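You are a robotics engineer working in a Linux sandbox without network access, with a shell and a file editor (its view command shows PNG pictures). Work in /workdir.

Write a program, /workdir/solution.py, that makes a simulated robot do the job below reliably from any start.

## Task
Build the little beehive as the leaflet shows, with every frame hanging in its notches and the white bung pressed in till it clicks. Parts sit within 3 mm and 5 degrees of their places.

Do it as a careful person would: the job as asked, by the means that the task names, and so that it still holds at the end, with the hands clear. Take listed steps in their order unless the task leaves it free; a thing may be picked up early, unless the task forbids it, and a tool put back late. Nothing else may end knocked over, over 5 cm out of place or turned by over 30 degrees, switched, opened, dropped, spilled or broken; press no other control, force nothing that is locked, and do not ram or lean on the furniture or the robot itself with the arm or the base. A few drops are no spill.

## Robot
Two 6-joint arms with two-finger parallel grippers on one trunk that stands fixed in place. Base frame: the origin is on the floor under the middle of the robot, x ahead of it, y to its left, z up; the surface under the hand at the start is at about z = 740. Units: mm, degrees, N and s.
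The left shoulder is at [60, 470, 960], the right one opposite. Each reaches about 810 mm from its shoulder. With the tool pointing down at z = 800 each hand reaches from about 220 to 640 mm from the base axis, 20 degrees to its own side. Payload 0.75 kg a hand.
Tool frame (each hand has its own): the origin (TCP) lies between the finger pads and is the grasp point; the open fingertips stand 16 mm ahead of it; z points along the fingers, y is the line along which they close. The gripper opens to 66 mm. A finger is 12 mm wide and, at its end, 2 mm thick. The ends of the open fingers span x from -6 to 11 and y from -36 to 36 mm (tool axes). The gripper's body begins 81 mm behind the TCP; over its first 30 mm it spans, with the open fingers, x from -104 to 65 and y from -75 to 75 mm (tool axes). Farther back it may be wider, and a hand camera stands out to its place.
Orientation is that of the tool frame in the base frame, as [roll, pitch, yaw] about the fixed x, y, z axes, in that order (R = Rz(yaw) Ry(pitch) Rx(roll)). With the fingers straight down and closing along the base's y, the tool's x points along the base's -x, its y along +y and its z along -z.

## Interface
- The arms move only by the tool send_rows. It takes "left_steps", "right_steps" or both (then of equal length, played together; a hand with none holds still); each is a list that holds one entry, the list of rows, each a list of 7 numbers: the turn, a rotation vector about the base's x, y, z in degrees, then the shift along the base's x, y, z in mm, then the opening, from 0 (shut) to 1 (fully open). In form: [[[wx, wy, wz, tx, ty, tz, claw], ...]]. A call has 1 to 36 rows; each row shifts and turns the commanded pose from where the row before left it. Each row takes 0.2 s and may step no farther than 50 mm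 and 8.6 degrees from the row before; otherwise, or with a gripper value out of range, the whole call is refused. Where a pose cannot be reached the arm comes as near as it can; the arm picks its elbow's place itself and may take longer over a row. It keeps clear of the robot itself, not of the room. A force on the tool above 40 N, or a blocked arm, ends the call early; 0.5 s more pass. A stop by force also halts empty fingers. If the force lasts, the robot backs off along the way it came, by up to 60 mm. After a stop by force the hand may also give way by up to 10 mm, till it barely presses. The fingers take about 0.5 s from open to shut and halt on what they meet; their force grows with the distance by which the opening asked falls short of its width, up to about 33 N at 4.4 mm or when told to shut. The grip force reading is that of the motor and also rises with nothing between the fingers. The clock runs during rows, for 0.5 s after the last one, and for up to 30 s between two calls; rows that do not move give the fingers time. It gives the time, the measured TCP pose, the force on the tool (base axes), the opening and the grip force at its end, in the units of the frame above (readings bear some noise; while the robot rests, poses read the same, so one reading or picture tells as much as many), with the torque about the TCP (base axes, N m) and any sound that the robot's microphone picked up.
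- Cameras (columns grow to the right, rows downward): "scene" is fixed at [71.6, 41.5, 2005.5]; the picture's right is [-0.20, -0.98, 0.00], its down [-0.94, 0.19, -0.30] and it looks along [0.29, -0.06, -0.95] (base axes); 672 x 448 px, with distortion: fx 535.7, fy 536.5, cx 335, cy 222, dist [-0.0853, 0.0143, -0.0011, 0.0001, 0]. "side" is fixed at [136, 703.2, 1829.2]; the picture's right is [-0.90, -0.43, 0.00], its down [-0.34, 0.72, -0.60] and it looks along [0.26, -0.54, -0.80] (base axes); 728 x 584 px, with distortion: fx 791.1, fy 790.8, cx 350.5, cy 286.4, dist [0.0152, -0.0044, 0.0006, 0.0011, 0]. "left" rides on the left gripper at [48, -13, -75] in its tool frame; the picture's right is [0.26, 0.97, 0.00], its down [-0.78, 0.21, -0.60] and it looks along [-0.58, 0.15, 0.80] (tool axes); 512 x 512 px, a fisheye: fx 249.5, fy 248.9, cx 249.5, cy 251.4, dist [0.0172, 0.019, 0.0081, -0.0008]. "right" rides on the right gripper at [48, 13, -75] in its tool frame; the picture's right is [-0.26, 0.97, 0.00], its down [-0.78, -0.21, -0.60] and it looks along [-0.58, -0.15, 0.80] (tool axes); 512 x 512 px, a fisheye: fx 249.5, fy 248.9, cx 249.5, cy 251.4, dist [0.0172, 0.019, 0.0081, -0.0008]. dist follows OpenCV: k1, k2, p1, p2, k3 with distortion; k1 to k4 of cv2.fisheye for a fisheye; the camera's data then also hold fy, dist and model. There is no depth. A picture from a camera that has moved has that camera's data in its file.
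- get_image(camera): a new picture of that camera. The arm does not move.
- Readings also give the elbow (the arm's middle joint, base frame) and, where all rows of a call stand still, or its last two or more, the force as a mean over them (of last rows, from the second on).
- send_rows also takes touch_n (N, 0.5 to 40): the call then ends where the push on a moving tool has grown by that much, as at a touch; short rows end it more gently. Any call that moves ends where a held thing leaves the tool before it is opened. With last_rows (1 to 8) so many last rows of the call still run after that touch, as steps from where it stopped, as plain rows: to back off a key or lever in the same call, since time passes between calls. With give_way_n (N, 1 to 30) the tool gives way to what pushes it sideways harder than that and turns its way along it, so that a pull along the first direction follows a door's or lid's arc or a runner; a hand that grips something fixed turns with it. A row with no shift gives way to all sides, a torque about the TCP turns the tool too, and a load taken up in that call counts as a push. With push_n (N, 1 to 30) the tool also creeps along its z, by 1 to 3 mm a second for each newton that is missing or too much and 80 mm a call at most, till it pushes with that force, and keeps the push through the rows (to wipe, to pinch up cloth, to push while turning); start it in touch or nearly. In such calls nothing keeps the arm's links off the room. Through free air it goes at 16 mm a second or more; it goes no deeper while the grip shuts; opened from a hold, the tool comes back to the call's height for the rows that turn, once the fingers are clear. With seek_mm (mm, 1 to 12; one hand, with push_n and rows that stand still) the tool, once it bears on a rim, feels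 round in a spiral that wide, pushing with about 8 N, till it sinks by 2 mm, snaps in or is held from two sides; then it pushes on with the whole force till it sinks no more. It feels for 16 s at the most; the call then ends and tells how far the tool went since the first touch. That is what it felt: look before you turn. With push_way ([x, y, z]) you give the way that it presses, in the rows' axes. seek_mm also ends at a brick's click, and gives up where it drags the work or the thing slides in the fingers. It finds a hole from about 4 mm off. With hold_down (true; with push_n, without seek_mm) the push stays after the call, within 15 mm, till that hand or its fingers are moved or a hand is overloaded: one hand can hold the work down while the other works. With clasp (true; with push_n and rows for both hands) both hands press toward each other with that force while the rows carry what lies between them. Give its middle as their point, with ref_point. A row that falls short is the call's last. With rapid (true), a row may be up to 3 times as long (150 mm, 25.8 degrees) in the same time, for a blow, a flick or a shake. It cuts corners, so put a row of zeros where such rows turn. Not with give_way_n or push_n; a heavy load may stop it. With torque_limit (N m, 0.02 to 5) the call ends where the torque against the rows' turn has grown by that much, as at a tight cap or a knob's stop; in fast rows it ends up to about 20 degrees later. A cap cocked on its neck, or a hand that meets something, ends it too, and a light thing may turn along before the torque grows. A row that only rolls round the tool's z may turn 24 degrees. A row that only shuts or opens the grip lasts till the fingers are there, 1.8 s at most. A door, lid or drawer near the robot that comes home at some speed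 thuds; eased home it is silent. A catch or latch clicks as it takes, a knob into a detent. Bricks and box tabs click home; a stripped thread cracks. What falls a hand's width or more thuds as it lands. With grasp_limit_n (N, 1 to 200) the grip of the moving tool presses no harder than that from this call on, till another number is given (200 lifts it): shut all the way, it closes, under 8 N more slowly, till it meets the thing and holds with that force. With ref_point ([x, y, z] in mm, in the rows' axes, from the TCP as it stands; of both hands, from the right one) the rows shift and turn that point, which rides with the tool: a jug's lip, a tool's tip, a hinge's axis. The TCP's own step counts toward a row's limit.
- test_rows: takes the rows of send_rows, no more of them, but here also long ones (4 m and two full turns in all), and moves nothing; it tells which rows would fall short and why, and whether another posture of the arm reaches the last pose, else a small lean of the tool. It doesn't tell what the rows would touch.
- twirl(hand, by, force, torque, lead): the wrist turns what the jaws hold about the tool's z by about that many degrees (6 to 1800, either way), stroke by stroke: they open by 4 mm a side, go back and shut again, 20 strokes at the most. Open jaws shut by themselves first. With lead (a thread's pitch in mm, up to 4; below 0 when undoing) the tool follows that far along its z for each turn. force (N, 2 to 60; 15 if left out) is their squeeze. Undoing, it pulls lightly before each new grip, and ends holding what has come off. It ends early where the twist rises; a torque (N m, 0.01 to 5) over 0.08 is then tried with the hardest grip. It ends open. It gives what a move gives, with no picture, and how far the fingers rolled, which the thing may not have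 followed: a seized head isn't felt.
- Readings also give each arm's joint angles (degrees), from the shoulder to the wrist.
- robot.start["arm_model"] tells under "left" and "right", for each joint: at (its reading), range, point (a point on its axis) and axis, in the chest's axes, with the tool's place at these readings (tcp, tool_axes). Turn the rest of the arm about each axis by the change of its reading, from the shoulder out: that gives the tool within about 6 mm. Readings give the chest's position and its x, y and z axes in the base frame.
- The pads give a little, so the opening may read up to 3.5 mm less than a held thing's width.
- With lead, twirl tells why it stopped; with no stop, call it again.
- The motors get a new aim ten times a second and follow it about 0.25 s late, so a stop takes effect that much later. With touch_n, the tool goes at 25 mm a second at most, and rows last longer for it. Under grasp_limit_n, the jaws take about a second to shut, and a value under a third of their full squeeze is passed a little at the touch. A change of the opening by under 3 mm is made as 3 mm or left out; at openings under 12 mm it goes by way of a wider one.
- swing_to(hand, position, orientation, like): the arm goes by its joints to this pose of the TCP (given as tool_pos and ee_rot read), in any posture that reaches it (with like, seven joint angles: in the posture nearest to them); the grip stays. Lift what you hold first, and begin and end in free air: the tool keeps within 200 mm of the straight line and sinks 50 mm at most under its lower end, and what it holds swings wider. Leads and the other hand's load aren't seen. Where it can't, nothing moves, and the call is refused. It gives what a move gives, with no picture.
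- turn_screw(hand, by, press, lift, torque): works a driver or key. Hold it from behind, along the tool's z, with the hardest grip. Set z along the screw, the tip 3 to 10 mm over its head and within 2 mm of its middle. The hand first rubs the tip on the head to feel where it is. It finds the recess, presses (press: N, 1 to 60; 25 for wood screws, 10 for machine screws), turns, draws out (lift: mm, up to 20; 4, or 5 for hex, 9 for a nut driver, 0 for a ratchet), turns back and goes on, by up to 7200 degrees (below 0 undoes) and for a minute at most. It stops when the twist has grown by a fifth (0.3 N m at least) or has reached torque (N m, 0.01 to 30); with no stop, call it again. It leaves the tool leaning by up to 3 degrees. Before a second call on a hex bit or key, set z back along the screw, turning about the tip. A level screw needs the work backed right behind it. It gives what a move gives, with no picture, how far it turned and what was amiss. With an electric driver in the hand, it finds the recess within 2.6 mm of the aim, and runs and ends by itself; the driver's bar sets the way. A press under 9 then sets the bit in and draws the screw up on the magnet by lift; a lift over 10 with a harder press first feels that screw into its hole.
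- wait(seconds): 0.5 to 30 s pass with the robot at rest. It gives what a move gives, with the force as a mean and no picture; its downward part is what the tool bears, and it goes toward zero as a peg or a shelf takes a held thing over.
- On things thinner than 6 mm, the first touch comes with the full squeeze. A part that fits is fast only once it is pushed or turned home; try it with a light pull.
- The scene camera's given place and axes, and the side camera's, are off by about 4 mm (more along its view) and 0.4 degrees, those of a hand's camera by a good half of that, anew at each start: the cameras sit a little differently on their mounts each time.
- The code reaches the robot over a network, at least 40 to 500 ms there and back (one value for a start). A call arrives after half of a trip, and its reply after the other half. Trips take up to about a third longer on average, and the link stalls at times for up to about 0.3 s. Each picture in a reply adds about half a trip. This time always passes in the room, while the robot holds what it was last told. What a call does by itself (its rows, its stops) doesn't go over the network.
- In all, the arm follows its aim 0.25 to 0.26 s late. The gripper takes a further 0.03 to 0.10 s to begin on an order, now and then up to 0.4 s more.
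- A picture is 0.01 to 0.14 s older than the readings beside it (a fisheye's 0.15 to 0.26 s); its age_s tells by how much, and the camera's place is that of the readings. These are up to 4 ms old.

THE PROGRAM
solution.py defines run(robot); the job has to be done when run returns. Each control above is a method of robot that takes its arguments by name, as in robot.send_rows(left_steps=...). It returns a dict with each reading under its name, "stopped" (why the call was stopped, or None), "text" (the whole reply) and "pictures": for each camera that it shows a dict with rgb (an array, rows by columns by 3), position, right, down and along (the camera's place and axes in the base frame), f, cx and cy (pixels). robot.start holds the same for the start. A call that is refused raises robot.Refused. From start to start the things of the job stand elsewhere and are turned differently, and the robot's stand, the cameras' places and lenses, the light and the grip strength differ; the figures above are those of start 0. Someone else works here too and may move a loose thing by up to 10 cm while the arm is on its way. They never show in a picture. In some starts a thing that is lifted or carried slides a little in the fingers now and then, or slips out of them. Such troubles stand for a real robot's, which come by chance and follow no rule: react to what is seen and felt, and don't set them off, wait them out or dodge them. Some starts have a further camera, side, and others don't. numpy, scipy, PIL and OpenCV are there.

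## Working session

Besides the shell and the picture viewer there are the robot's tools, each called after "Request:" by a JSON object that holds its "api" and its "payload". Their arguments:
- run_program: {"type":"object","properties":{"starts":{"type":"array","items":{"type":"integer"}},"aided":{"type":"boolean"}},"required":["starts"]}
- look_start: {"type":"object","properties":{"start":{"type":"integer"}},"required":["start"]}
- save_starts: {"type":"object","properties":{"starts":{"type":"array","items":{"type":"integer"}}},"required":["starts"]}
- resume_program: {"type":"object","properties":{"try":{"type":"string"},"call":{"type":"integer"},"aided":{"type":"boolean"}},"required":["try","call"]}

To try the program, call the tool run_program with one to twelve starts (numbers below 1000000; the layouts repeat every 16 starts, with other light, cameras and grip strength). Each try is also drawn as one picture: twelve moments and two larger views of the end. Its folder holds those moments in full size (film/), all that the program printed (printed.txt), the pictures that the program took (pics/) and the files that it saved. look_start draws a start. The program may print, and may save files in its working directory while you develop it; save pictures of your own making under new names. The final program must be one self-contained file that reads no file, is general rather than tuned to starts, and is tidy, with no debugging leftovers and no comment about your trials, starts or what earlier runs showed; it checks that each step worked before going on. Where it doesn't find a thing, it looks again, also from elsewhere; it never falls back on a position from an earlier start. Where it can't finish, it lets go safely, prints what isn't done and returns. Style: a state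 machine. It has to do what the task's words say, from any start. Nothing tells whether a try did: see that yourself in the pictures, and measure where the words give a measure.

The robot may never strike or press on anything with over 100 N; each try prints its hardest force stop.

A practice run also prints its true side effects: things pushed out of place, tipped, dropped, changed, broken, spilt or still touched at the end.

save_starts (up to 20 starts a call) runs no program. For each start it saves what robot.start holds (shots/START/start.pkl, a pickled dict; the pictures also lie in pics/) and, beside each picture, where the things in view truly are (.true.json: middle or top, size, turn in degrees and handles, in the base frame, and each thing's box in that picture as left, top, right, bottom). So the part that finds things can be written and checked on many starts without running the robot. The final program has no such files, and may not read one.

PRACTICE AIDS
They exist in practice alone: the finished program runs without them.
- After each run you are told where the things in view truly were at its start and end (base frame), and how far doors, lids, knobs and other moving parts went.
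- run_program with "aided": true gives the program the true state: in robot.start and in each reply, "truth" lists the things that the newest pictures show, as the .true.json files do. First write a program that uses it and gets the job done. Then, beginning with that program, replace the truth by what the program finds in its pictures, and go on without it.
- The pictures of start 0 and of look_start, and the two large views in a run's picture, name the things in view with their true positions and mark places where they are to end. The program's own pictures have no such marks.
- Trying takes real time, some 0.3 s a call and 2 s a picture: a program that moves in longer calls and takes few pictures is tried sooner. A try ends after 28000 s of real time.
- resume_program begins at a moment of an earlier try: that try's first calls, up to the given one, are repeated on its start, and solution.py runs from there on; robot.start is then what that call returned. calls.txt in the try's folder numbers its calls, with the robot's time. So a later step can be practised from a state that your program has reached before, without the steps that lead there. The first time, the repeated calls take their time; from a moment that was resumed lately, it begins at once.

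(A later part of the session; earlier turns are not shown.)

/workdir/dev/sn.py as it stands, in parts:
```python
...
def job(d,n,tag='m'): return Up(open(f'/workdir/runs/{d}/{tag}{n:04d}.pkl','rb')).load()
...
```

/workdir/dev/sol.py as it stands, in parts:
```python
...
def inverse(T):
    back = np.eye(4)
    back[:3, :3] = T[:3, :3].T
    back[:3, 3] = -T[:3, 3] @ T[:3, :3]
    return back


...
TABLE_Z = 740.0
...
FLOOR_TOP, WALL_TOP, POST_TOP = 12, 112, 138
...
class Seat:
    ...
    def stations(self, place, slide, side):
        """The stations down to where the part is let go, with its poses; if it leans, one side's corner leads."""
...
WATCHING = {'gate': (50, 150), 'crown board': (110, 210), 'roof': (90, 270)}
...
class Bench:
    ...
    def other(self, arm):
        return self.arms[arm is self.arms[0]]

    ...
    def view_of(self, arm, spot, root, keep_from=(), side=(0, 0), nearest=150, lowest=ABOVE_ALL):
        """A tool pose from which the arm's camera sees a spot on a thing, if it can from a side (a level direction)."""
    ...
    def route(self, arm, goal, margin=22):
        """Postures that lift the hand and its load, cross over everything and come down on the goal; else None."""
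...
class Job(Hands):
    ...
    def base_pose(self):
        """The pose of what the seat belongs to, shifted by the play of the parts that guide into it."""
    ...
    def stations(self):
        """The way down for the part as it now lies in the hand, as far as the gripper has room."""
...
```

```bash
cd /workdir; cat src/g_grips.py src/h_plan.py; cat dev/build.sh dev/rs; ls runs/034_start214 | head -80
```

```text
# ---------------------------------------------------------------------------------------------------- seats and grips

# A stop on the way down: its height and tolerance, the part's shift and lean along the seat's x and across it,
# whether the part is in free air there, and how much too high it may stay.
Station = collections.namedtuple('Station', 'height within along across free spare',
                                 defaults=((0, 0), (0, 0), False, 0))


class Seat:
    """A part's place: the poses that count, the stations on the way down to it, the least and the most height
    from which the part slides home by itself, how true it must be held there, and the kind of part whose play
    moves the place."""

    def __init__(self, kind, place, yaws, approach, slide=(0, 0), within=2.5, guide=None):
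        self.kind, self.axes, self.poses = kind, place, [place @ turned(z=yaw) for yaw in yaws]
        self.approach, (self.least_slide, self.most_slide), self.within, self.guide = approach, slide, within, guide

    def stations(self, place, slide, side):
        """The stations down to where the part is let go, with its poses; if it leans, one side's corner leads."""
        def offset(s):
            return pose((side * s.along[0], s.across[0], s.height), (s.across[1], side * s.along[1], 0))

        last = Station(slide, self.within, free=self.least_slide > 0, spare=max(self.most_slide - slide - 4, 0))
        stations = [s for s in self.approach if s.height > slide + 4] + [last]
        return [(s, self.axes @ offset(s) @ inverse(self.axes) @ place) for s in stations]

    def hive(self):
        """What stands before this part goes in."""
        earlier = LEAFLET[:LEAFLET.index(self)]
        return [(shape_of('floor'), np.eye(4))] + [(shape_of(seat.kind), seat.poses[0]) for seat in earlier]


def in_air(height, within, along=(0, 0), across=(0, 0)):
    return Station(height, within, along, across, free=True)


def corner_first(lean, foot=FLOOR_TOP):
    """One corner enters between the posts and is moved up to them, and the other corner follows."""
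    rim = POST_TOP - foot
    return [in_air(rim + 14, 1.0, (-2.5, lean)), in_air(rim + 1.5, 1.8, (-2, lean)),
            in_air(rim - 0.5, 1.0, (0.6, lean)), Station(rim - 14, 2.5, (0.5, 0.6 * lean)),
            Station(rim - 38, 2.5), Station(rim - 81, 2.5)]


# The gate's foot is laid against the wall, and then it too goes into its rails corner first.
INTO_RAILS = [in_air(112, 3, across=(-9, 0)), in_air(62, 2, (-2, 8), (-5, 3)), in_air(44, 1.2, (-2, 8), (-0.5, 3)),
              Station(41, 2.5, (-2, 8), (1.5, 3)), Station(36.5, 2.5, (-2, 8), (1.5, 3)),
              Station(35, 2.5, (1.5, 8), (1.2, 3)), Station(26, 2.5, (0.8, 3), (0.6, 2), spare=2)]
# The feeder enters well clear of the posts, and comes down between them and the floor's ridge.
BEHIND_RIDGE = [in_air(140, 2, across=(-5.5, 0)), in_air(106, 1.2, across=(-5.5, 0)), in_air(70, 2, across=(-2.5, 0)),
                in_air(11, 1.1)]
EITHER = (0, 180)
LEAFLET = [
    Seat('side wall', at(0, 62, FLOOR_TOP), [0], corner_first(3.5), slide=(0, 40)),
    Seat('side wall', at(0, -62, FLOOR_TOP), [0], corner_first(3.5), slide=(0, 40)),
    Seat('end wall', at(107, 0, FLOOR_TOP, -90), EITHER, corner_first(5.5), slide=(0, 40)),
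    Seat('entrance wall', at(-107, 0, FLOOR_TOP, -90), [0], corner_first(5.5), slide=(0, 40)),
    Seat('gate', at(-114.5, 0, FLOOR_TOP, -90), [0], INTO_RAILS, slide=(0, 12), guide='entrance wall'),
    Seat('feeder', at(77.6, 0, FLOOR_TOP, -90), (90, 270), BEHIND_RIDGE, slide=(4, 4), within=0.9),
    Seat('excluder', at(EXCLUDER_NOTCH, 0, WALL_TOP), EITHER, [in_air(106, 1.2), in_air(70, 1.8), in_air(13, 0.9)],
         slide=(0, 4), within=1.6, guide='side wall'),
    *(Seat('frame', at(x, 0, WALL_TOP), EITHER, [in_air(98, 1.8), in_air(50, 2.5), in_air(13, 0.9)],
           slide=(0, 4), within=1.4, guide='side wall') for x in FRAME_NOTCHES),
    Seat('crown board', at(z=WALL_TOP), [0], corner_first(3, foot=WALL_TOP)),
    Seat('bung', at(HOLE_X, 0, WALL_TOP), range(0, 360, 30), [in_air(35, 2), in_air(10, 0.7)], guide='crown board'),
    Seat('roof', at(z=POST_TOP - 30), EITHER, [in_air(50, 3), in_air(36, 1.6), in_air(5, 1.2)]),
]
# The height at which the free hand's camera aims while a part goes in, and how near it may come.
WATCHING = {'gate': (50, 150), 'crown board': (110, 210), 'roof': (90, 270)}

# Ridges to take a thing by: middle of the top, yaw, width, places along it, depth of the tips, depth per cos(tilt).
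HANDLES = {
    'side wall': [((0, 0, 100), 0, 10, range(-75, 76, 15), 20, 12)],
    'end wall': [((0, 0, 100), 0, 10, range(-40, 41, 10), 12, 12)],
    'entrance wall': [((0, 0, 100), 0, 10, range(-40, 41, 10), 12, 12)],
    'gate': [((0, -9, 51.5), 90, 24, [0], 10, 3)],
    'feeder': [((0, 0, 84), 0, 11, (-5, 0, 5), 10, 3), ((15.5, 0, 84), 90, 2.6, (-20, 20), 12, 3),
               ((-15.5, 0, 84), 90, 2.6, (-20, 20), 12, 3)],
    'excluder': [((0, 0, 0), 90, 8, range(-40, 41, 10), 9, 4)],
    'frame': [((0, 0, 0), 90, 18, range(-40, 41, 10), 8, 3)],
    'crown board': [((0, 0, 21.6), 0, 16, range(-20, 21, 10), 13, 0)],
    'bung': [((0, 0, 19.6), yaw, 30, [0], 9.5, 0) for yaw in range(0, 180, 30)],
    'roof': [((0, 0, 55), 0, 17, range(-20, 21, 5), 15.5, 0)],
    'floor': [((x, y, POST_TOP), yaw, 23.4, (0, 6, 12), 20, 3)
              for x in (-107, 107) for y in (-62, 62) for yaw in (0, 90)],
}
WEIGHT = {'side wall': 1.0, 'end wall': 0.55, 'entrance wall': 0.55, 'feeder': 0.6, 'crown board': 1.0, 'roof': 3.0,
          'floor': 10.0}
TILTS = (-20, 0, 10, 20, 30, 40, 50, 60, 68)
HOVER = 55
MOST_BURDEN = 1420


class Grip:
    """Where the tool is in a thing's axes while it holds the thing, with the fingers shut on it or loosely round it."""

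    def __init__(self, tool, width, cost=0, shut=True):
        self.tool, self.width, self.cost, self.shut = tool, width, cost, shut

    def room(self, T, obstacles, gap):
        """The gripper's clearance, opened by this gap, while the thing is at T."""
        return clearance(apply(T @ self.tool, hand_skin(round(min(self.width + gap, FULL_OPENING)))), obstacles, 8)


@functools.lru_cache(None)
def grips_of(kind):
    grips = []
    for top, yaw, width, places, depth, more in HANDLES[kind]:
        for side, place, tilt in itertools.product((0, 180), places, TILTS):
            sin, cos = np.sin(np.radians(tilt)), np.cos(np.radians(tilt))
            tool = at(*top, yaw + side) @ tool_pose((place, 0, 5.5 * abs(sin) - depth - more * cos), 0, tilt)
            lever = norm((tool @ PAD)[:2, 3] - (top[:2] if kind == 'floor' else 0)) * WEIGHT.get(kind, 0.4)
            grip = Grip(tool, width, (lever / 50) ** 2 + ((tilt - 15) / 55) ** 2)
            if grip.room(np.eye(4), [(shape_of(kind), np.eye(4))], 5) > 1:
                grips.append(grip)
    return grips


@functools.lru_cache(None)
def ways_into(seat):
    """(grip, the part's pose in the hive, the height at which the fingers let go, cost) for all that fit."""
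    ways = []
    for grip, T in itertools.product(grips_of(seat.kind), seat.poses):
        for slide in np.unique(np.linspace(seat.least_slide, seat.most_slide, 5 if seat.most_slide > 10 else 2)):
            room = grip.room(at(z=slide) @ T, seat.hive, 4)
            if room > 1:
                ways.append((grip, T, slide, grip.cost + 0.4 * slide / max(seat.most_slide, 1) + max(0, 4 - room) / 6))
                break
    return ways


def effort(q):
    """The cost of working in these postures."""
    awkward = strain(q)
    return np.where(awkward < 1, 2 * awkward ** 4, np.inf)


def picks_of(arm, part, obstacles):
    """The cost, and the part's lean, for each grip by which an arm can take a part from where it is.
    A wall that is too far away can be tipped toward the arm in its rack."""
    grips, picks = grips_of(part.kind), {}
    tools = np.array([grip.tool for grip in grips])
    in_rack = part.root.kind == 'rack'
    lift = 25 if in_rack or part.root.kind in ('block', part.kind) else 100
    for lean in (0, -7, 7, -13, 13) if in_rack else (0,):
        T = part.pose @ turned(x=lean)
        low, high = (arm.posture(T @ at(z=z) @ tools) for z in (0, lift))
        costs = np.maximum(effort(low), effort(high)) / 2 + (lean / 8) ** 2
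        if not part.parent:
            costs[burden(low, part) > MOST_BURDEN] = np.inf
        for grip, cost in zip(grips, costs):
            if (cost < picks.get(grip, [np.inf])[0] and grip.room(T, obstacles, 12 + 3.5 * abs(lean)) > 1.5
                    and grip.room(at(z=HOVER) @ T, obstacles, FULL_OPENING) > 6):
                picks[grip] = cost, lean
    return picks


def hooks_of(kind):
    """Grips that are rolled toward either finger: too skew to lift a thing, but good to draw it over the table."""
    hooks = []
    for grip, roll in itertools.product(grips_of(kind), (-30, -20, -10, 0, 10, 20, 30)):
        rise = (grip.width / 2 + 7) * abs(np.sin(np.radians(roll)))
        tool = at(z=rise) @ grip.tool @ pose(FINGERTIP, (roll, 0, 0)) @ pose(-FINGERTIP)
        hooks.append(Grip(tool, grip.width + abs(roll) / 4, grip.cost + (roll / 20) ** 2, shut=not roll))
    return hooks


# ---------------------------------------------------------------------------------------------------- planning

HIVE_MIDDLE = at(x=-20)


def outline(shape, T):
    return cv2.convexHull(np.float32(apply(T, shape.corners)[:, :2]))[:, 0]


class TableMap:
    """How far each spot lies from some (shape, pose) pairs, and from just beyond the table's edge."""
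    CELL = 2.0

    def __init__(self, obstacles, table):
        free = np.zeros(np.int32(np.ptp(WORK_AREA, axis=0) / self.CELL)[::-1], np.uint8)
        cv2.fillConvexPoly(free, self.cells(table), 1)
        free = cv2.dilate(free, np.ones((11, 11)))
        for shape, T in obstacles:
            cv2.fillConvexPoly(free, self.cells(outline(shape, T)), 0)
        self.distance = (ndimage.distance_transform_edt(free) - ndimage.distance_transform_edt(1 - free)) * self.CELL

    def cells(self, spots):
        return np.int32(np.rint((np.clip(spots, WORK_AREA[0], WORK_AREA[1] - self.CELL) - WORK_AREA[0]) / self.CELL))

    def room(self, stands, half):
        """The clearance of a rectangle with these half sizes at each stand (x, y, yaw)."""
        grid = np.array(list(itertools.product(*(np.linspace(-h, h, int(h / 8) + 2) for h in half))))
        grid = grid[(abs(grid) == half).any(1) | (np.arange(len(grid)) % 3 == 0)]
        cos, sin = np.cos(np.radians(stands[:, 2])), np.sin(np.radians(stands[:, 2]))
        least = np.inf
        for x, y in grid:
            i, j = self.cells(stands[:, :2] + np.c_[cos * x - sin * y, sin * x + cos * y]).T
            least = np.minimum(least, self.distance[j, i])
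        return least


class HiveRoutes:
    """All stands (x, y, yaw) of the hive's middle on a grid, and the cost of sliding it between them."""
    AXES = (np.arange(310, 721, 10.0), np.arange(-330, 201, 10.0), np.arange(-180, 180, 7.5))
    HALF = (139, 74)
    SHIFT_COST = 1.5

    def __init__(self, table, start):
        axes = [axis + value - axis[abs(axis - value).argmin()] for axis, value in zip(self.AXES, start)]
        stands = np.stack(np.meshgrid(*axes, indexing='ij'), -1)
        room = table.room(stands.reshape(-1, 3), self.HALF).reshape(stands.shape[:3])
        free = room >= min(5, table.room(start[None], self.HALF)[0] - 1)
        self.stands, self.toll = stands[free], 1 + np.maximum(0, 16 - room[free]) ** 2 / 30
        self.here = norm(self.stands - start, axis=1).argmin()
        number = np.pad(np.where(free, np.cumsum(free).reshape(free.shape) - 1, -1), ((1, 1), (1, 1), (0, 0)),
                        constant_values=-1)
        joins = []
        for step in list(itertools.product((-1, 0, 1), repeat=3))[:13]:
            other = np.roll(number, step, (0, 1, 2))
            a, b = number[(number >= 0) & (other >= 0)], other[(number >= 0) & (other >= 0)]
            joins.append((norm(np.multiply(step, (0.04, 0.04, 0.1))) * (self.toll[a] + self.toll[b]) / 2, a, b))
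        cost, a, b = map(np.concatenate, zip(*joins))
        count = len(self.stands)
        self.graph = sparse.csr_matrix((np.r_[cost, cost], (np.r_[a, b], np.r_[b, a])), (count, count + 1))

    def cheapest(self, costs):
        """The least total of steps that have these costs by stand, and the route that leads to each step."""
        ahead, count, choices = 0, len(self.stands), []
        for number, cost in reversed(list(enumerate(costs))):
            staying = ahead + np.minimum(cost, OUT_OF_REACH) + 0.01
            graph = sparse.vstack([self.graph * (1 + 0.04 * number), sparse.csr_matrix(np.r_[staying, 0])])
            moving, toward = csgraph.dijkstra(graph, indices=count, return_predecessors=True)
            ahead = np.minimum(staying, moving[:count] + self.SHIFT_COST)
            choices.insert(0, (ahead < staying, toward))
        path, routes = [self.here], []
        for moves, toward in choices:
            path = path[-1:]
            while moves[path[0]] and toward[path[-1]] != count:
                path.append(toward[path[-1]])
            routes.append(np.c_[self.stands[path, :2], np.unwrap(self.stands[path, 2], period=360)])
        return ahead[self.here], routes

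    def plan(self, steps):
        """The cheapest routes, leaving out stands at which the hand would meet something."""
        costs = [step.cost(self.stands) for step in steps]
        for _ in range(12):
            total, routes = self.cheapest(costs)
            extras = [min(step.best(hive_at(route[-1]))[0], OUT_OF_REACH) - cost[self.near(route[-1]).argmin()]
                      for step, route, cost in zip(steps, routes, costs)]
            if max(extras) < 2:
                break
            for extra, route, cost in zip(extras, routes, costs):
                cost += (extra >= 2) * extra * (self.near(route[-1]) < 25)
        return total + sum(extra for extra in extras if extra >= 2), routes

    def near(self, stand):
        return np.hypot(norm(self.stands[:, :2] - stand[:2], axis=1), 2 * wrap(self.stands[:, 2] - stand[2]))


def stand_of(T):
    return np.r_[(T @ HIVE_MIDDLE)[:2, 3], yaw_of(T)]


def hive_at(stand):
    return at(*stand[:2], TABLE_Z, stand[2]) @ inverse(HIVE_MIDDLE)


OUT_OF_REACH = 50.0
Way = collections.namedtuple('Way', 'arm grip lean place slide cost')


class Reach:
    """What the best of some ways into a seat costs an arm, by the hive's distance and turn from its shoulder."""
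    DISTANCES, TURNS = np.arange(380, 860, 10), np.arange(-180, 181, 5)
    HIVES = np.array([hive_at((d, 0, t)) for d, t in itertools.product(DISTANCES, TURNS)])

    def __init__(self, arm, seat, ways):
        self.arm, self.ways = arm, ways
        above = seat.approach[0].height
        self.tools = np.array([[at(z=z) @ way.place @ way.grip.tool for z in (way.slide, above)] for way in ways])
        best = np.full(len(self.HIVES), OUT_OF_REACH)
        for way, tools in zip(ways, np.round(at(z=-SHOULDER[arm.side][2]) @ self.tools, 6) + 0):
            best = np.minimum(best, way.cost + self.efforts(tools.tobytes()))
        self.table = best.reshape(len(self.DISTANCES), -1)

    @staticmethod
    @functools.lru_cache(None)
    def efforts(tools):
        return np.float16(effort(joints_for(Reach.HIVES @ np.frombuffer(tools).reshape(2, 1, 4, 4))).max(0))

    def cost(self, stands, margin=6):
        x, y = (stands[:, :2] - self.arm.shoulder.pose[:2, 3]).T
        turn = wrap(stands[:, 2] - np.degrees(np.arctan2(y, x)))
        cells = [(np.hypot(x, y) + margin - self.DISTANCES[0]) / 10, (turn - self.TURNS[0]) / 5]
        return ndimage.map_coordinates(self.table, cells, order=1, cval=OUT_OF_REACH)

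    def priced(self, hive):
        costs = effort(self.arm.posture(hive @ self.tools)).max(1)
        return [(way.cost + cost, way) for way, cost in zip(self.ways, costs)]


class Step:
    """A part, its seat, and the ways in which the arms can take it there past some obstacles."""

    def __init__(self, arms, seat, part, obstacles, failures):
        self.seat, self.part, self.obstacles = seat, part, obstacles
        picks = [picks_of(arm, part, obstacles) for arm in arms]
        self.too_far = not any(grip in pick for pick in picks for grip, *_ in ways_into(seat))
        if self.too_far:        # it will be drawn nearer first
            nearest = min(arms, key=lambda arm: apart(arm.shoulder.pose, part.pose)[0])
            picks = [dict.fromkeys(grips_of(part.kind) if arm is nearest else [], (0, 0)) for arm in arms]
        ways = [[Way(arm, grip, pick[grip][1], place, slide, cost + pick[grip][0] + failures[arm, grip])
                 for grip, place, slide, cost in ways_into(seat) if grip in pick] for arm, pick in zip(arms, picks)]
        self.reaches = [Reach(arm, seat, own) for arm, own in zip(arms, ways) if own]

    def cost(self, stands):
        return np.min([reach.cost(stands) for reach in self.reaches], 0)

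    def best(self, hive):
        """The cheapest way that is free with the hive at this pose, and its cost."""
        built = [(shape, hive @ T) for shape, T in self.seat.hive]
        options = [option for reach in self.reaches for option in reach.priced(hive)]
        for cost, way in sorted(options, key=lambda option: option[0]):
            if (cost < np.inf and way.grip.room(hive @ at(z=way.slide) @ way.place, self.obstacles, 8) > 5
                    and (self.too_far or self.part.root.kind == 'floor' or way.grip.room(self.part.pose, built, 24) > 5
                         and way.grip.room(at(z=HOVER) @ self.part.pose, built, FULL_OPENING) > 5)):
                return cost, way
        return np.inf, None
#!/bin/bash
# build.sh [tail files...]   (no tail: clean build)
cd /workdir; cat src/?_*.py > dev/sol.py
if [ $# = 0 ]; then grep -v '# DEV$' dev/sol.py > solution.py; else cat dev/sol.py "$@" > solution.py; fi; python3 -m py_compile solution.py
#!/bin/bash
# rs run/tagNNNN [parts]
cat > /workdir/dev/resume.txt <<E
$1
def choose(s,_c=Job.choose,_n=len(J.fitted)+${2:-1}): return _c(s) if len(s.fitted)<_n else None
Job.choose=choose
E
calibrate0004.pkl
calls.txt
carry0054.pkl
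carry0131.pkl
carry0177.pkl
carry0229.pkl
carry0284.pkl
carry0336.pkl
carry0401.pkl
carry0440.pkl
carry0477.pkl
carry0543.pkl
carry0575.pkl
carry0638.pkl
carry0681.pkl
carry0751.pkl
check0088.pkl
check0160.pkl
check0215.pkl
check0265.pkl
check0317.pkl
check0383.pkl
check0423.pkl
check0461.pkl
check0527.pkl
check0559.pkl
check0598.pkl
check0664.pkl
check0711.pkl
check0736.pkl
check0777.pkl
choose0016.pkl
choose0042.pkl
choose0091.pkl
choose0111.pkl
choose0162.pkl
choose0218.pkl
choose0268.pkl
choose0320.pkl
choose0386.pkl
choose0426.pkl
choose0464.pkl
choose0529.pkl
choose0561.pkl
choose0601.pkl
choose0616.pkl
choose0667.pkl
choose0739.pkl
choose0780.pkl
film
film.png
finish0780.pkl
insert0059.pkl
insert0134.pkl
insert0182.pkl
insert0235.pkl
insert0290.pkl
insert0341.pkl
insert0406.pkl
insert0445.pkl
insert0481.pkl
insert0546.pkl
insert0580.pkl
insert0643.pkl
insert0686.pkl
insert0757.pkl
log.txt
m0003.pkl
m0004.pkl
m0006.pkl
m0008.pkl
m0009.pkl
m0011.pkl
m0013.pkl
m0014.pkl
m0016.pkl
m0017.pkl
m0020.pkl
m0029.pkl
m0033.pkl
```

```bash
cd /workdir/dev; cat sn.py; cat tail.py; ./lg 034_start214 460 530 all | cut -c1-200 | head -70
```

```text
import sys,os,pickle,functools;sys.path[:0]=['/workdir','/workdir/dev'];os.makedirs('/tmp/rp',exist_ok=True);os.chdir('/tmp/rp')
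import solution as S,rec,cv2,numpy as np
from solution import *
os.chdir('/workdir/dev');S.dev_match=S.dev_snap=lambda *a:0;S.dev_find=lambda r,x:x
class Up(pickle.Unpickler):
    def persistent_load(s,p): return {'class':lambda n:getattr(S,n),'shape':S.shape_of,'seat':S.LEAFLET.__getitem__,'robot':lambda _:None}[p[0]](p[1])
def job(d,n,tag='m'): return Up(open(f'/workdir/runs/{d}/{tag}{n:04d}.pkl','rb')).load()
@functools.lru_cache(None)
def index(d):
    c=f'/workdir/runs/{d}/index.npy'
    if not os.path.exists(c): np.save(c,index0(d))
    return np.load(c)
def index0(d):
    f=open(f'/workdir/runs/{d}/rec.pkl','rb');o=[0]*int(open(f'/workdir/runs/{d}/log.txt').read(20).split()[0])
    while True:
        o.append(f.tell())
        try: pickle.load(f)
        except Exception: return o
def call(d,n): f=open(f'/workdir/runs/{d}/rec.pkl','rb');f.seek(index(d)[n]);return pickle.load(f)
def shot(d,n):
    J=job(d,n);_,kw,r=call(d,n);c=kw['camera'];P=Picture(r['pictures'][c],J.cameras[c])
    if hasattr(J,'mask_hands'): J.mask_hands(P)
    return J,P
def draw(J,P,box=None,w=700,kinds=None,h=None):
    E=Edges.of(P,J.besides());B=J.besides()
    if box is None:
        p=E.pixel[[B[i].kind in kinds for i in E.body]] if kinds else E.pixel;c=(p.min(0)+p.max(0))/2;r=np.ptp(p,axis=0).max()/2+12;box=(*(c-r),*(c+r))
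    x0,y0,x1,y1=box;k=w/(x1-x0);im=np.uint8(np.clip(np.exp(P.logs)-25,0,255))[:,:,::-1].copy();im[cv2.morphologyEx(P.hidden,cv2.MORPH_GRADIENT,np.ones((2,2)))>0]=(120,120,0)
    im=cv2.warpAffine(im,np.array([[k,0,-k*x0],[0,k,-k*y0]]),(w,h or int(round(k*(y1-y0)))),flags=cv2.INTER_CUBIC)
    for p,t in zip((E.pixel-(x0,y0))*k,E.along): cv2.line(im,np.int32((p-1.5*t)*16).tolist(),np.int32((p+1.5*t)*16).tolist(),(255,0,255) if k<2.5 else (255,255,0),1,cv2.LINE_AA,4)
    return im
def show(A,c=2):
    c=min(c,len(A));A=list(A)+[A[0]*0]*(-len(A)%c);cv2.imwrite('/workdir/dev/a.png',np.vstack([np.hstack(A[i:i+c]) for i in range(0,len(A),c)]))
def rep(J): return ' '.join(f'{b.kind[:3]}{b.match:.1f}/{b.shown:.0f}'.replace('0.','.') for b in J.besides() if b.shown)

# ---- development aids
import pickle,time,os,traceback
LOG=open('log.txt','w');REC=[None]
np.set_printoptions(suppress=True,linewidth=200,precision=1,floatmode='fixed')
def log(*a): print('%d t%.0f'%(REC[0].n,REC[0].t),*[round(float(x),2) if isinstance(x,(float,np.floating)) else x for x in a],file=LOG,flush=True)
TRUE={'hive floor':('floor',(-20,0,69)),'notched side wall':('side wall',(0,0,50)),'end wall':('end wall',(0,0,50)),'entrance wall':('entrance wall',(0,-4,50)),'wax frame':('frame',(0,0,-42.5)),'queen excluder':('excluder',(0,0,-49)),'candy feeder':('feeder',(0,0,42)),'entrance gate':('gate',(0,-10,26)),'crown board':('crown board',(0,0,11)),'hive roof':('roof',(0,0,28)),'feed hole bung':('bung',(0,0,10)),'small parts block':('block',(0,0,13)),'slotted board':('rack',(0,0,10)),'frame cradle':('cradle',(0,0,51))}
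class Rec:
    def __init__(s,robot):
        s.robot=robot;s.start=robot.start;s.Refused=robot.Refused;s.n=0;s.t=0;s.truth=robot.start.get('truth');s.f=open('rec.pkl','wb');pickle.dump(('start',{},robot.start),s.f);REC[0]=s
    def __getattr__(s,name):
        def call(**kw):
            try: r=getattr(s.robot,name)(**kw)
            except s.Refused as e:
                log('REFUSED',name,e);pickle.dump((name,kw,str(e)),s.f);s.n+=1;raise
            s.n+=1;s.t=r.get('time',s.t);s.truth=r.get('truth',s.truth);pickle.dump((name,kw,r),s.f);s.f.flush()
            odd={k:v for k,v in r.items() if v and not k.startswith(('left_','right_','chest','left joints','right joints')) and k not in ('time','text','truth','pictures','stops so far')}
            if odd: log('   >>',odd)
            return r
        return call
def true_poses(kind):
    return [(at(*t['centre'],t['yaw'])@pose(-np.array(TRUE[t['name']][1])),t) for t in REC[0].truth or [] if TRUE.get(t['name'],[0])[0]==kind]
def dev_true(body):
    c=true_poses(body.kind);h=true_poses('floor')
    if not c or not h: return ''
    T,t=min(c,key=lambda v:norm((v[0]-body.pose)[:3,3]))
    if body.kind=='floor': return f"TRUE {t['centre']} {t['yaw']} tilt {t['tilt']}"
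    m=TRUE[t['name']][1];return f"T-B {apply(inverse(h[0][0])@T,m)-apply(inverse(JOB[0].hive.pose)@body.pose,m)} tilt {t['tilt']}"
def tw(T): return np.r_[T[:3,3],turn_of(T)]
def dev_find(root,results):
    c=true_poses(root.kind) or [(T@inverse(L),t) for k,L in STANDS.get(root.kind,[])[-1:] for T,t in true_poses(k)]
    if c and results:
        d=tw(inverse(c[0][0])@max(results,key=lambda r:r[0])[1]@rest_pose(root));d[5]=0 if root.kind=='bung' else wrap(2*d[5])/2 if root.kind in('roof','feeder','crown board') else d[5]
        if norm(d[:2])>28 or abs(d[5])>14:
            log('BADFIND',root.kind,[round(float(r[0]),2) for r in results],d)
    return results
def dev_match(bench,*pictures):
    log('  look',' '.join(f'{k}{v.match:.1f}' for p in pictures for k,v in bench.cameras.items() if v is p.camera).replace('0.','.'),' '.join(f'{b.kind[:3]}{b.match:.1f}'.replace('0.','.') for b in bench.besides() if b.shown))
class Pk(pickle.Pickler):
    def persistent_id(s,o):
        if isinstance(o,type) and o.__name__ in globals() and globals()[o.__name__] is o: return ('class',o.__name__)
        if isinstance(o,Shape): return ('shape',[k for k in MODELS if shape_of(k) is o][0])
        if isinstance(o,Seat) and o in LEAFLET: return ('seat',LEAFLET.index(o))
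        if o is REC[0]: return ('robot',0)
def dev_snap(J,tag):
    f=f'{tag}{REC[0].n:04d}.pkl'
    if isinstance(REC[0],Rec) and not os.path.exists(f): Pk(open(f,'wb')).dump(J)
STOP=[14];NTR=[0]
JOB=[0]
def dev_state(J,state):
    JOB[0]=J;dev_snap(J,state.__name__)
    w=J.way
    log('==',state.__name__,J.part and J.part.kind,f'{w.arm.side} grip {w.grip.tool[:3,3]} tilt {np.degrees(np.arccos(-w.grip.tool[2,2])):.0f} lean {w.lean} slide {w.slide} cost {w.cost:.1f}' if state.__name__=='take' else '')
def dev_trouble(J,t):
    log('TROUBLE',t);NTR[0]+=1
    if NTR[0]>=STOP[0]: raise RuntimeError('enough')
def dev_plan(J,total,steps): log('plan %.0f'%total,stand_of(J.hive.pose),' '.join('%s->(%.0f,%.0f,%.0f)'%(s.seat.kind[:3],*r[-1]) for s,r in zip(steps,J.routes) if len(r)>1))
def dev_steer(J,arm,goal):
    p=arm.load
    if p: log('  steer z%.0f'%(goal[2,3]-TABLE_Z-J.way.place[2,3]%TABLE_Z),'miss',tw(inverse(goal)@p.pose),'hand',tw(inverse(PAD)@p.local@J.way.grip.tool@PAD)[[0,2,4]],'Fz',arm.force[2],dev_true(p))
    else: log('  press',(arm.tool.pose@PAD-goal@PAD)[:3,3],arm.force,dev_true(J.part))
def dev_slide(J,arm,body,grip,goal): log('  slide miss',tw(inverse(goal)@body.pose)[[0,1,5]],'grip',tw(inverse(body.pose@pose((grip.tool@PAD)[:3,3]))@arm.tool.pose@inverse(grip.tool)@pose((grip.tool@PAD)[:3,3])),'w',arm.width,'F',arm.force,'agree',J.agreement(body))
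def dev_check(J,p): log('CHECK',p.kind,tw(inverse(J.way.place)@p.local),dev_true(p))
class Up(pickle.Unpickler):
    def persistent_load(s,p): return {'class':lambda n:globals()[n],'shape':shape_of,'seat':LEAFLET.__getitem__,'robot':lambda _:REC[0]}[p[0]](p[1])
def resumed(robot):
    import glob
    R=Rec(robot);t=robot.start.get('time',0)
    if not t and 'scene' in robot.start.get('pictures',{}) and 'left' in robot.start['pictures']: return Job(R)
    key=lambda r:[np.round(p['position'],0).tolist() for p in r.get('pictures',{}).values()]
    f=open('/workdir/dev/resume.txt').read().split()[0]
    J=Up(open('/workdir/runs/'+f+'.pkl','rb')).load();R.n=int(f[-4:]);state=getattr(J,f.split('/')[1][:-4])
    log('RESUMED',f);exec(open('/workdir/dev/resume.txt').read().partition('\n')[2])
    orig=Job.survey
    def survey(s): Job.survey=orig;return state
    Job.survey=survey
    return J
def run(robot):
    try: resumed(robot).run()
    except Exception: log(traceback.format_exc())
    log('END cpu',time.process_time())
461 == check frame
464 look right.8 left.7 lea.7 roo.3 rac.6 sid.8 sid.8 end.9 ent.7 cra.8 fra.7 fra.6 exc.7 cro1.0 fee.6 flo.7 blo.7 bun1.0
464 CHECK frame [.7 -.2 .1 .2 .0 .3] T-B [-.4 .6 -.6] tilt 0
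464 == choose frame
465 look scene.8 lea.9 roo.8 rac.7 sid.9 sid.9 end.8 cra.8 fra.8 fra.7 fra.8 fra.6 exc.8 cro.9 fee.6 flo.6 blo.9 bun1.0
465 plan 1 [465.3 67.1 -118.6]
465 == take frame left grip [-.0 -9.4 6.1] tilt 10 lean 0 slide .0 cost .0
467 look left.8 lea.6 rac.6 sid1.0 cra.9 fra1.0 fra.7 fra.7 flo.2 blo.7
471 look left.7 lea.8 rac.5 sid.0 cra.9 fra.9 fra.6 fra.8 flo.2 blo.8
474 look left.8 lea.7 rac.5 sid.9 cra.9 fra1.0 fra.7 fra.8 flo.4 blo.8
477 == carry frame
478 look left.7 lea.7 rac.4 sid.6 sid.9 cra.8 fra.9 fra.8 fra.8 flo.3 blo.8
481 look left.6 lea.5 roo.4 rac.7 sid.7 sid.7 end.9 ent.7 cra.9 fra.6 fra.8 fra.9 exc.4 cro.8 fee.5 flo.7 blo.3 bun.8
481 == insert frame
483 look left.7 lea.5 roo.3 rac.7 sid.7 sid.7 end.9 ent.7 cra.9 fra.6 fra.8 exc.4 cro.9 fee.5 flo.8 blo.5
483 z98 [.0 .2 -1.2 .1 -.0 -.0] hand [1.1 .5 -.2] Fz 3.1 T-B [-.1 1.8 -.3] tilt 0
485 look left.6 lea.5 roo.2 rac.7 sid.5 sid.6 end1.0 ent.7 cra.9 fra.3 fra.7 exc.6 cro.9 fee.6 flo.8 blo.9
485 z50 [-.2 -.1 .5 .0 .0 -.1] hand [1.0 .4 -.3] Fz -1.6 T-B [-.3 .9 -.0] tilt 0
490 look left.7 lea.5 roo.4 rac.5 sid.6 sid.7 end.9 ent.6 cra.8 fra.4 fra.7 exc.9 fee.7 flo.7 blo1.0
490 z13 [-1.2 -.0 -.8 -.2 .4 .2] hand [1.1 .3 -.3] Fz -1.1 T-B [-.4 1.4 -.7] tilt 1
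493 look left.7 lea.5 roo.4 rac.5 sid.5 sid.8 end1.0 ent.6 cra.8 fra.4 fra.7 exc1.0 fee.8 flo.8 blo.9
493 z13 [-.3 -.2 -.6 -.3 .4 .0] hand [1.0 .3 -.3] Fz -2.4 T-B [.1 1.2 -.9] tilt 1
495 look left.6 lea.5 roo.4 rac.4 sid.4 sid.7 end.7 ent.6 cra.8 fra.5 fra.6 exc.7 fee.7 flo.8 blo.9
495 z-0 [.1 1.2 1.2 1.2 .3 -.1] hand [.2 .2 -1.4] Fz .6 T-B [-.0 .1 -.7] tilt 0
497 look left.6 lea.5 roo.3 rac.5 sid.6 sid.8 end.7 ent.5 cra.8 fra.5 fra.6 exc.7 fee.7 flo.8 blo.9
497 z-0 [-.0 -.3 1.4 2.1 -.6 -.4] hand [.1 -.2 -3.1] Fz 3.8 T-B [.5 -.8 -1.9] tilt 1
500 look left.6 lea.5 roo.3 rac.7 sid.8 sid.6 end.9 ent.7 cra.9 fra.6 fra.6 fra.5 exc.4 cro.8 fee.6 flo.8 blo.3 bun1.0
500 z98 [-.0 .4 -3.2 -1.3 .0 .1] hand [.1 .3 -1.6] Fz -3.5 T-B [.0 .5 -.3] tilt 2
502 look left.6 lea.5 roo.2 rac.7 sid.4 sid.6 end1.0 ent.7 cra.9 fra.3 fra.6 exc.5 cro1.0 fee.6 flo.8 blo.8
502 z50 [.1 -.6 -2.0 -.6 .1 -.0] hand [.6 .3 -1.3] Fz -2.6 T-B [.0 1.0 -.5] tilt 1
504 look left.7 lea.5 roo.3 rac.5 sid.7 sid.6 end1.0 ent.6 cra.8 fra.3 fra.6 exc1.0 cro1.0 fee.8 flo.8 blo1.0
504 z13 [.1 -.0 .3 -.1 .1 .1] hand [.5 .3 -1.3] Fz -1.2 T-B [-.5 .9 -.8] tilt 1
506 look left.6 lea.6 roo.3 rac.4 sid.5 sid.7 end.6 ent.5 cra.8 fra.4 fra.6 exc.6 fee.7 flo.8 blo1.0
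506 z-0 [.1 -.1 1.6 1.9 .1 -.1] hand [.5 -.1 -3.1] Fz .7 T-B [-.5 -.4 -1.2] tilt 1
509 look left.7 lea.5 roo.4 rac.8 sid.8 sid.6 end.9 ent.7 cra.9 fra.5 fra.8 exc.4 cro.9 fee.6 flo.8 blo.3 bun.9
509 z98 [.3 .7 -.6 -1.0 -.1 .1] hand [.6 .3 -1.7] Fz -.2 T-B [.4 1.1 -.9] tilt 2
511 look left.6 lea.4 roo.2 rac.7 sid.5 sid.6 end1.0 ent.7 cra.8 fra.3 fra.6 exc.5 cro1.0 fee.6 flo.8 blo.8
511 z50 [.3 -.7 -.3 -.4 -.2 -.0] hand [1.0 .3 -1.4] Fz .0 T-B [.3 2.1 -.2] tilt 1
516 look left.6 lea.5 roo.3 rac.5 sid.8 sid.6 end1.0 ent.6 cra.8 fra.3 fra.6 exc.9 cro1.0 fee.7 flo.8 blo1.0
516 z13 [.3 -1.4 -.9 .1 -.0 -.2] hand [1.3 .1 -2.0] Fz .1 T-B [.1 1.1 -.6] tilt 1
518 look left.7 lea.5 roo.3 rac.5 sid.6 sid.7 end1.0 ent.6 cra.8 fra.3 fra.6 exc.9 cro1.0 fee.7 flo.8 blo.9
518 z13 [-.1 -.8 -.2 .7 -.2 -.1] hand [1.7 -.1 -2.4] Fz .5 T-B [.7 1.5 -1.3] tilt 1
520 look left.6 lea.5 roo.3 rac.5 sid.6 sid.7 end1.0 ent.6 cra.8 fra.3 fra.6 exc.9 cro1.0 fee.7 flo.7 blo1.0
520 z13 [-.2 -.7 .0 1.0 -.2 -.1] hand [2.0 -.3 -2.6] Fz .4 T-B [.3 1.9 -1.5] tilt 1
522 look left.6 lea.6 roo.3 rac.5 sid.5 sid.6 end.7 ent.6 cra.8 fra.4 fra.6 exc.6 fee.7 flo.6 blo1.0
522 z-0 [.4 .0 2.8 1.2 .0 .0] hand [2.2 -.6 -3.6] Fz -.5 T-B [-.2 1.1 -1.3] tilt 1
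524 look left.6 lea.7 roo.2 rac.6 sid.5 sid.6 end.7 ent.6 cra.7 fra.4 fra.5 exc.6 fee.6 flo.6 blo.9
524 z-0 [.6 .3 1.3 .2 -.2 -.1] hand [2.0 -.6 -4.6] Fz 2.7 T-B [-.1 2.9 -.8] tilt 1
524 == release frame
527 == check frame
529 look left.7 lea.7 rac.7 sid.8 sid.6 end1.0 ent.7 cra.8 fra.4 fra.7 exc.3 cro1.0 fee.6 flo.8 blo.7 bun.9
529 CHECK frame [.8 -.1 1.4 .3 -.0 .7] T-B [-.2 3.4 -1.9] tilt 0
529 == choose frame
530 look scene.8 lea.8 roo.8 rac.7 sid1.0 sid.8 end.7 cra.8 fra.8 fra.6 fra.6 fra.6 exc.9 cro1.0 fee.6 flo.6 blo.9 bun1.0
530 plan 1 [465.6 67.2 -118.5]
530 == take frame left grip [-.0 -9.4 6.1] tilt 10 lean 0 slide .0 cost .0
```

```bash
cd /workdir/dev; export OMP_NUM_THREADS=1 OPENBLAS_NUM_THREADS=1; cat > w1.py <<'E'
from sn import *
import glob,re
for f in sorted(glob.glob('/workdir/runs/034_*/insert*.pkl')):
    d=f.split('/')[-2];n=int(f[-8:-4]);J=job(d,n,'insert')
    if len(J.eyes)<2:
        arm=J.way.arm;part=J.part
        tools = [J.base_pose() @ T @ inverse(part.local) for _, T in J.stations()]
        height, nearest = WATCHING.get(part.kind, (POST_TOP, 150)) if J.base is J.hive else (50, 180)
        spot = np.r_[(J.base_pose() @ J.way.place)[:2, 3], TABLE_Z + height]
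        w=J.other(arm)
        try:
            V=J.view_of(w,spot,J.hive,tools,np.zeros(2),nearest,lowest=0);msg='view %s route %s %s'%(V[:3,3],J.route(w,V) is not None,J.route(w,V,10) is not None)
        except Setback as e: msg=str(e)
        print(d,n,part.kind,arm.side,spot,msg)
E
python3 w1.py
```

```text
034_start211 106 side wall left [379.2   3.0 878.0] view [ 253.4  -34.0 1015.7] route False False
034_start211 289 gate left [486.8  77.3 790.0] view [334.8  46.3 945.7] route True True
034_start211 556 frame left [471.3  44.7 878.0] view [317.2  15.4 985.6] route False False
034_start212 120 side wall left [359.4  14.7 878.0] view [202.8   5.8 985.6] route False False
034_start214 134 side wall left [403.0  79.2 878.0] view [279.6  39.1 973.1] route False False
034_start214 481 frame left [460.2  57.9 878.0] view [306.7  25.7 985.6] route False False
034_start214 546 frame left [476.8  87.5 878.0] view [323.5  54.2 985.6] route False False
034_start215 68 feeder right [ 500.0 -555.0  790.0] the left hand finds no place to look from
034_start215 418 entrance wall left [384.0 -61.9 878.0] view [ 356.0 -160.6  960.5] route True True
034_start220 33 feeder right [ 425.0 -600.0  790.0] the left hand finds no place to look from
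034_start221 113 side wall left [387.2  52.0 878.0] view [230.4  46.0 985.6] route False False
034_start221 496 frame left [449.1  90.6 878.0] view [297.5  50.7 985.6] route False True
034_start222 112 bung right [ 485.0 -600.0  790.0] the left hand finds no place to look from
034_start223 318 gate left [417.0  -6.8 790.0] view [ 450.7 -160.0  897.6] route True True
```

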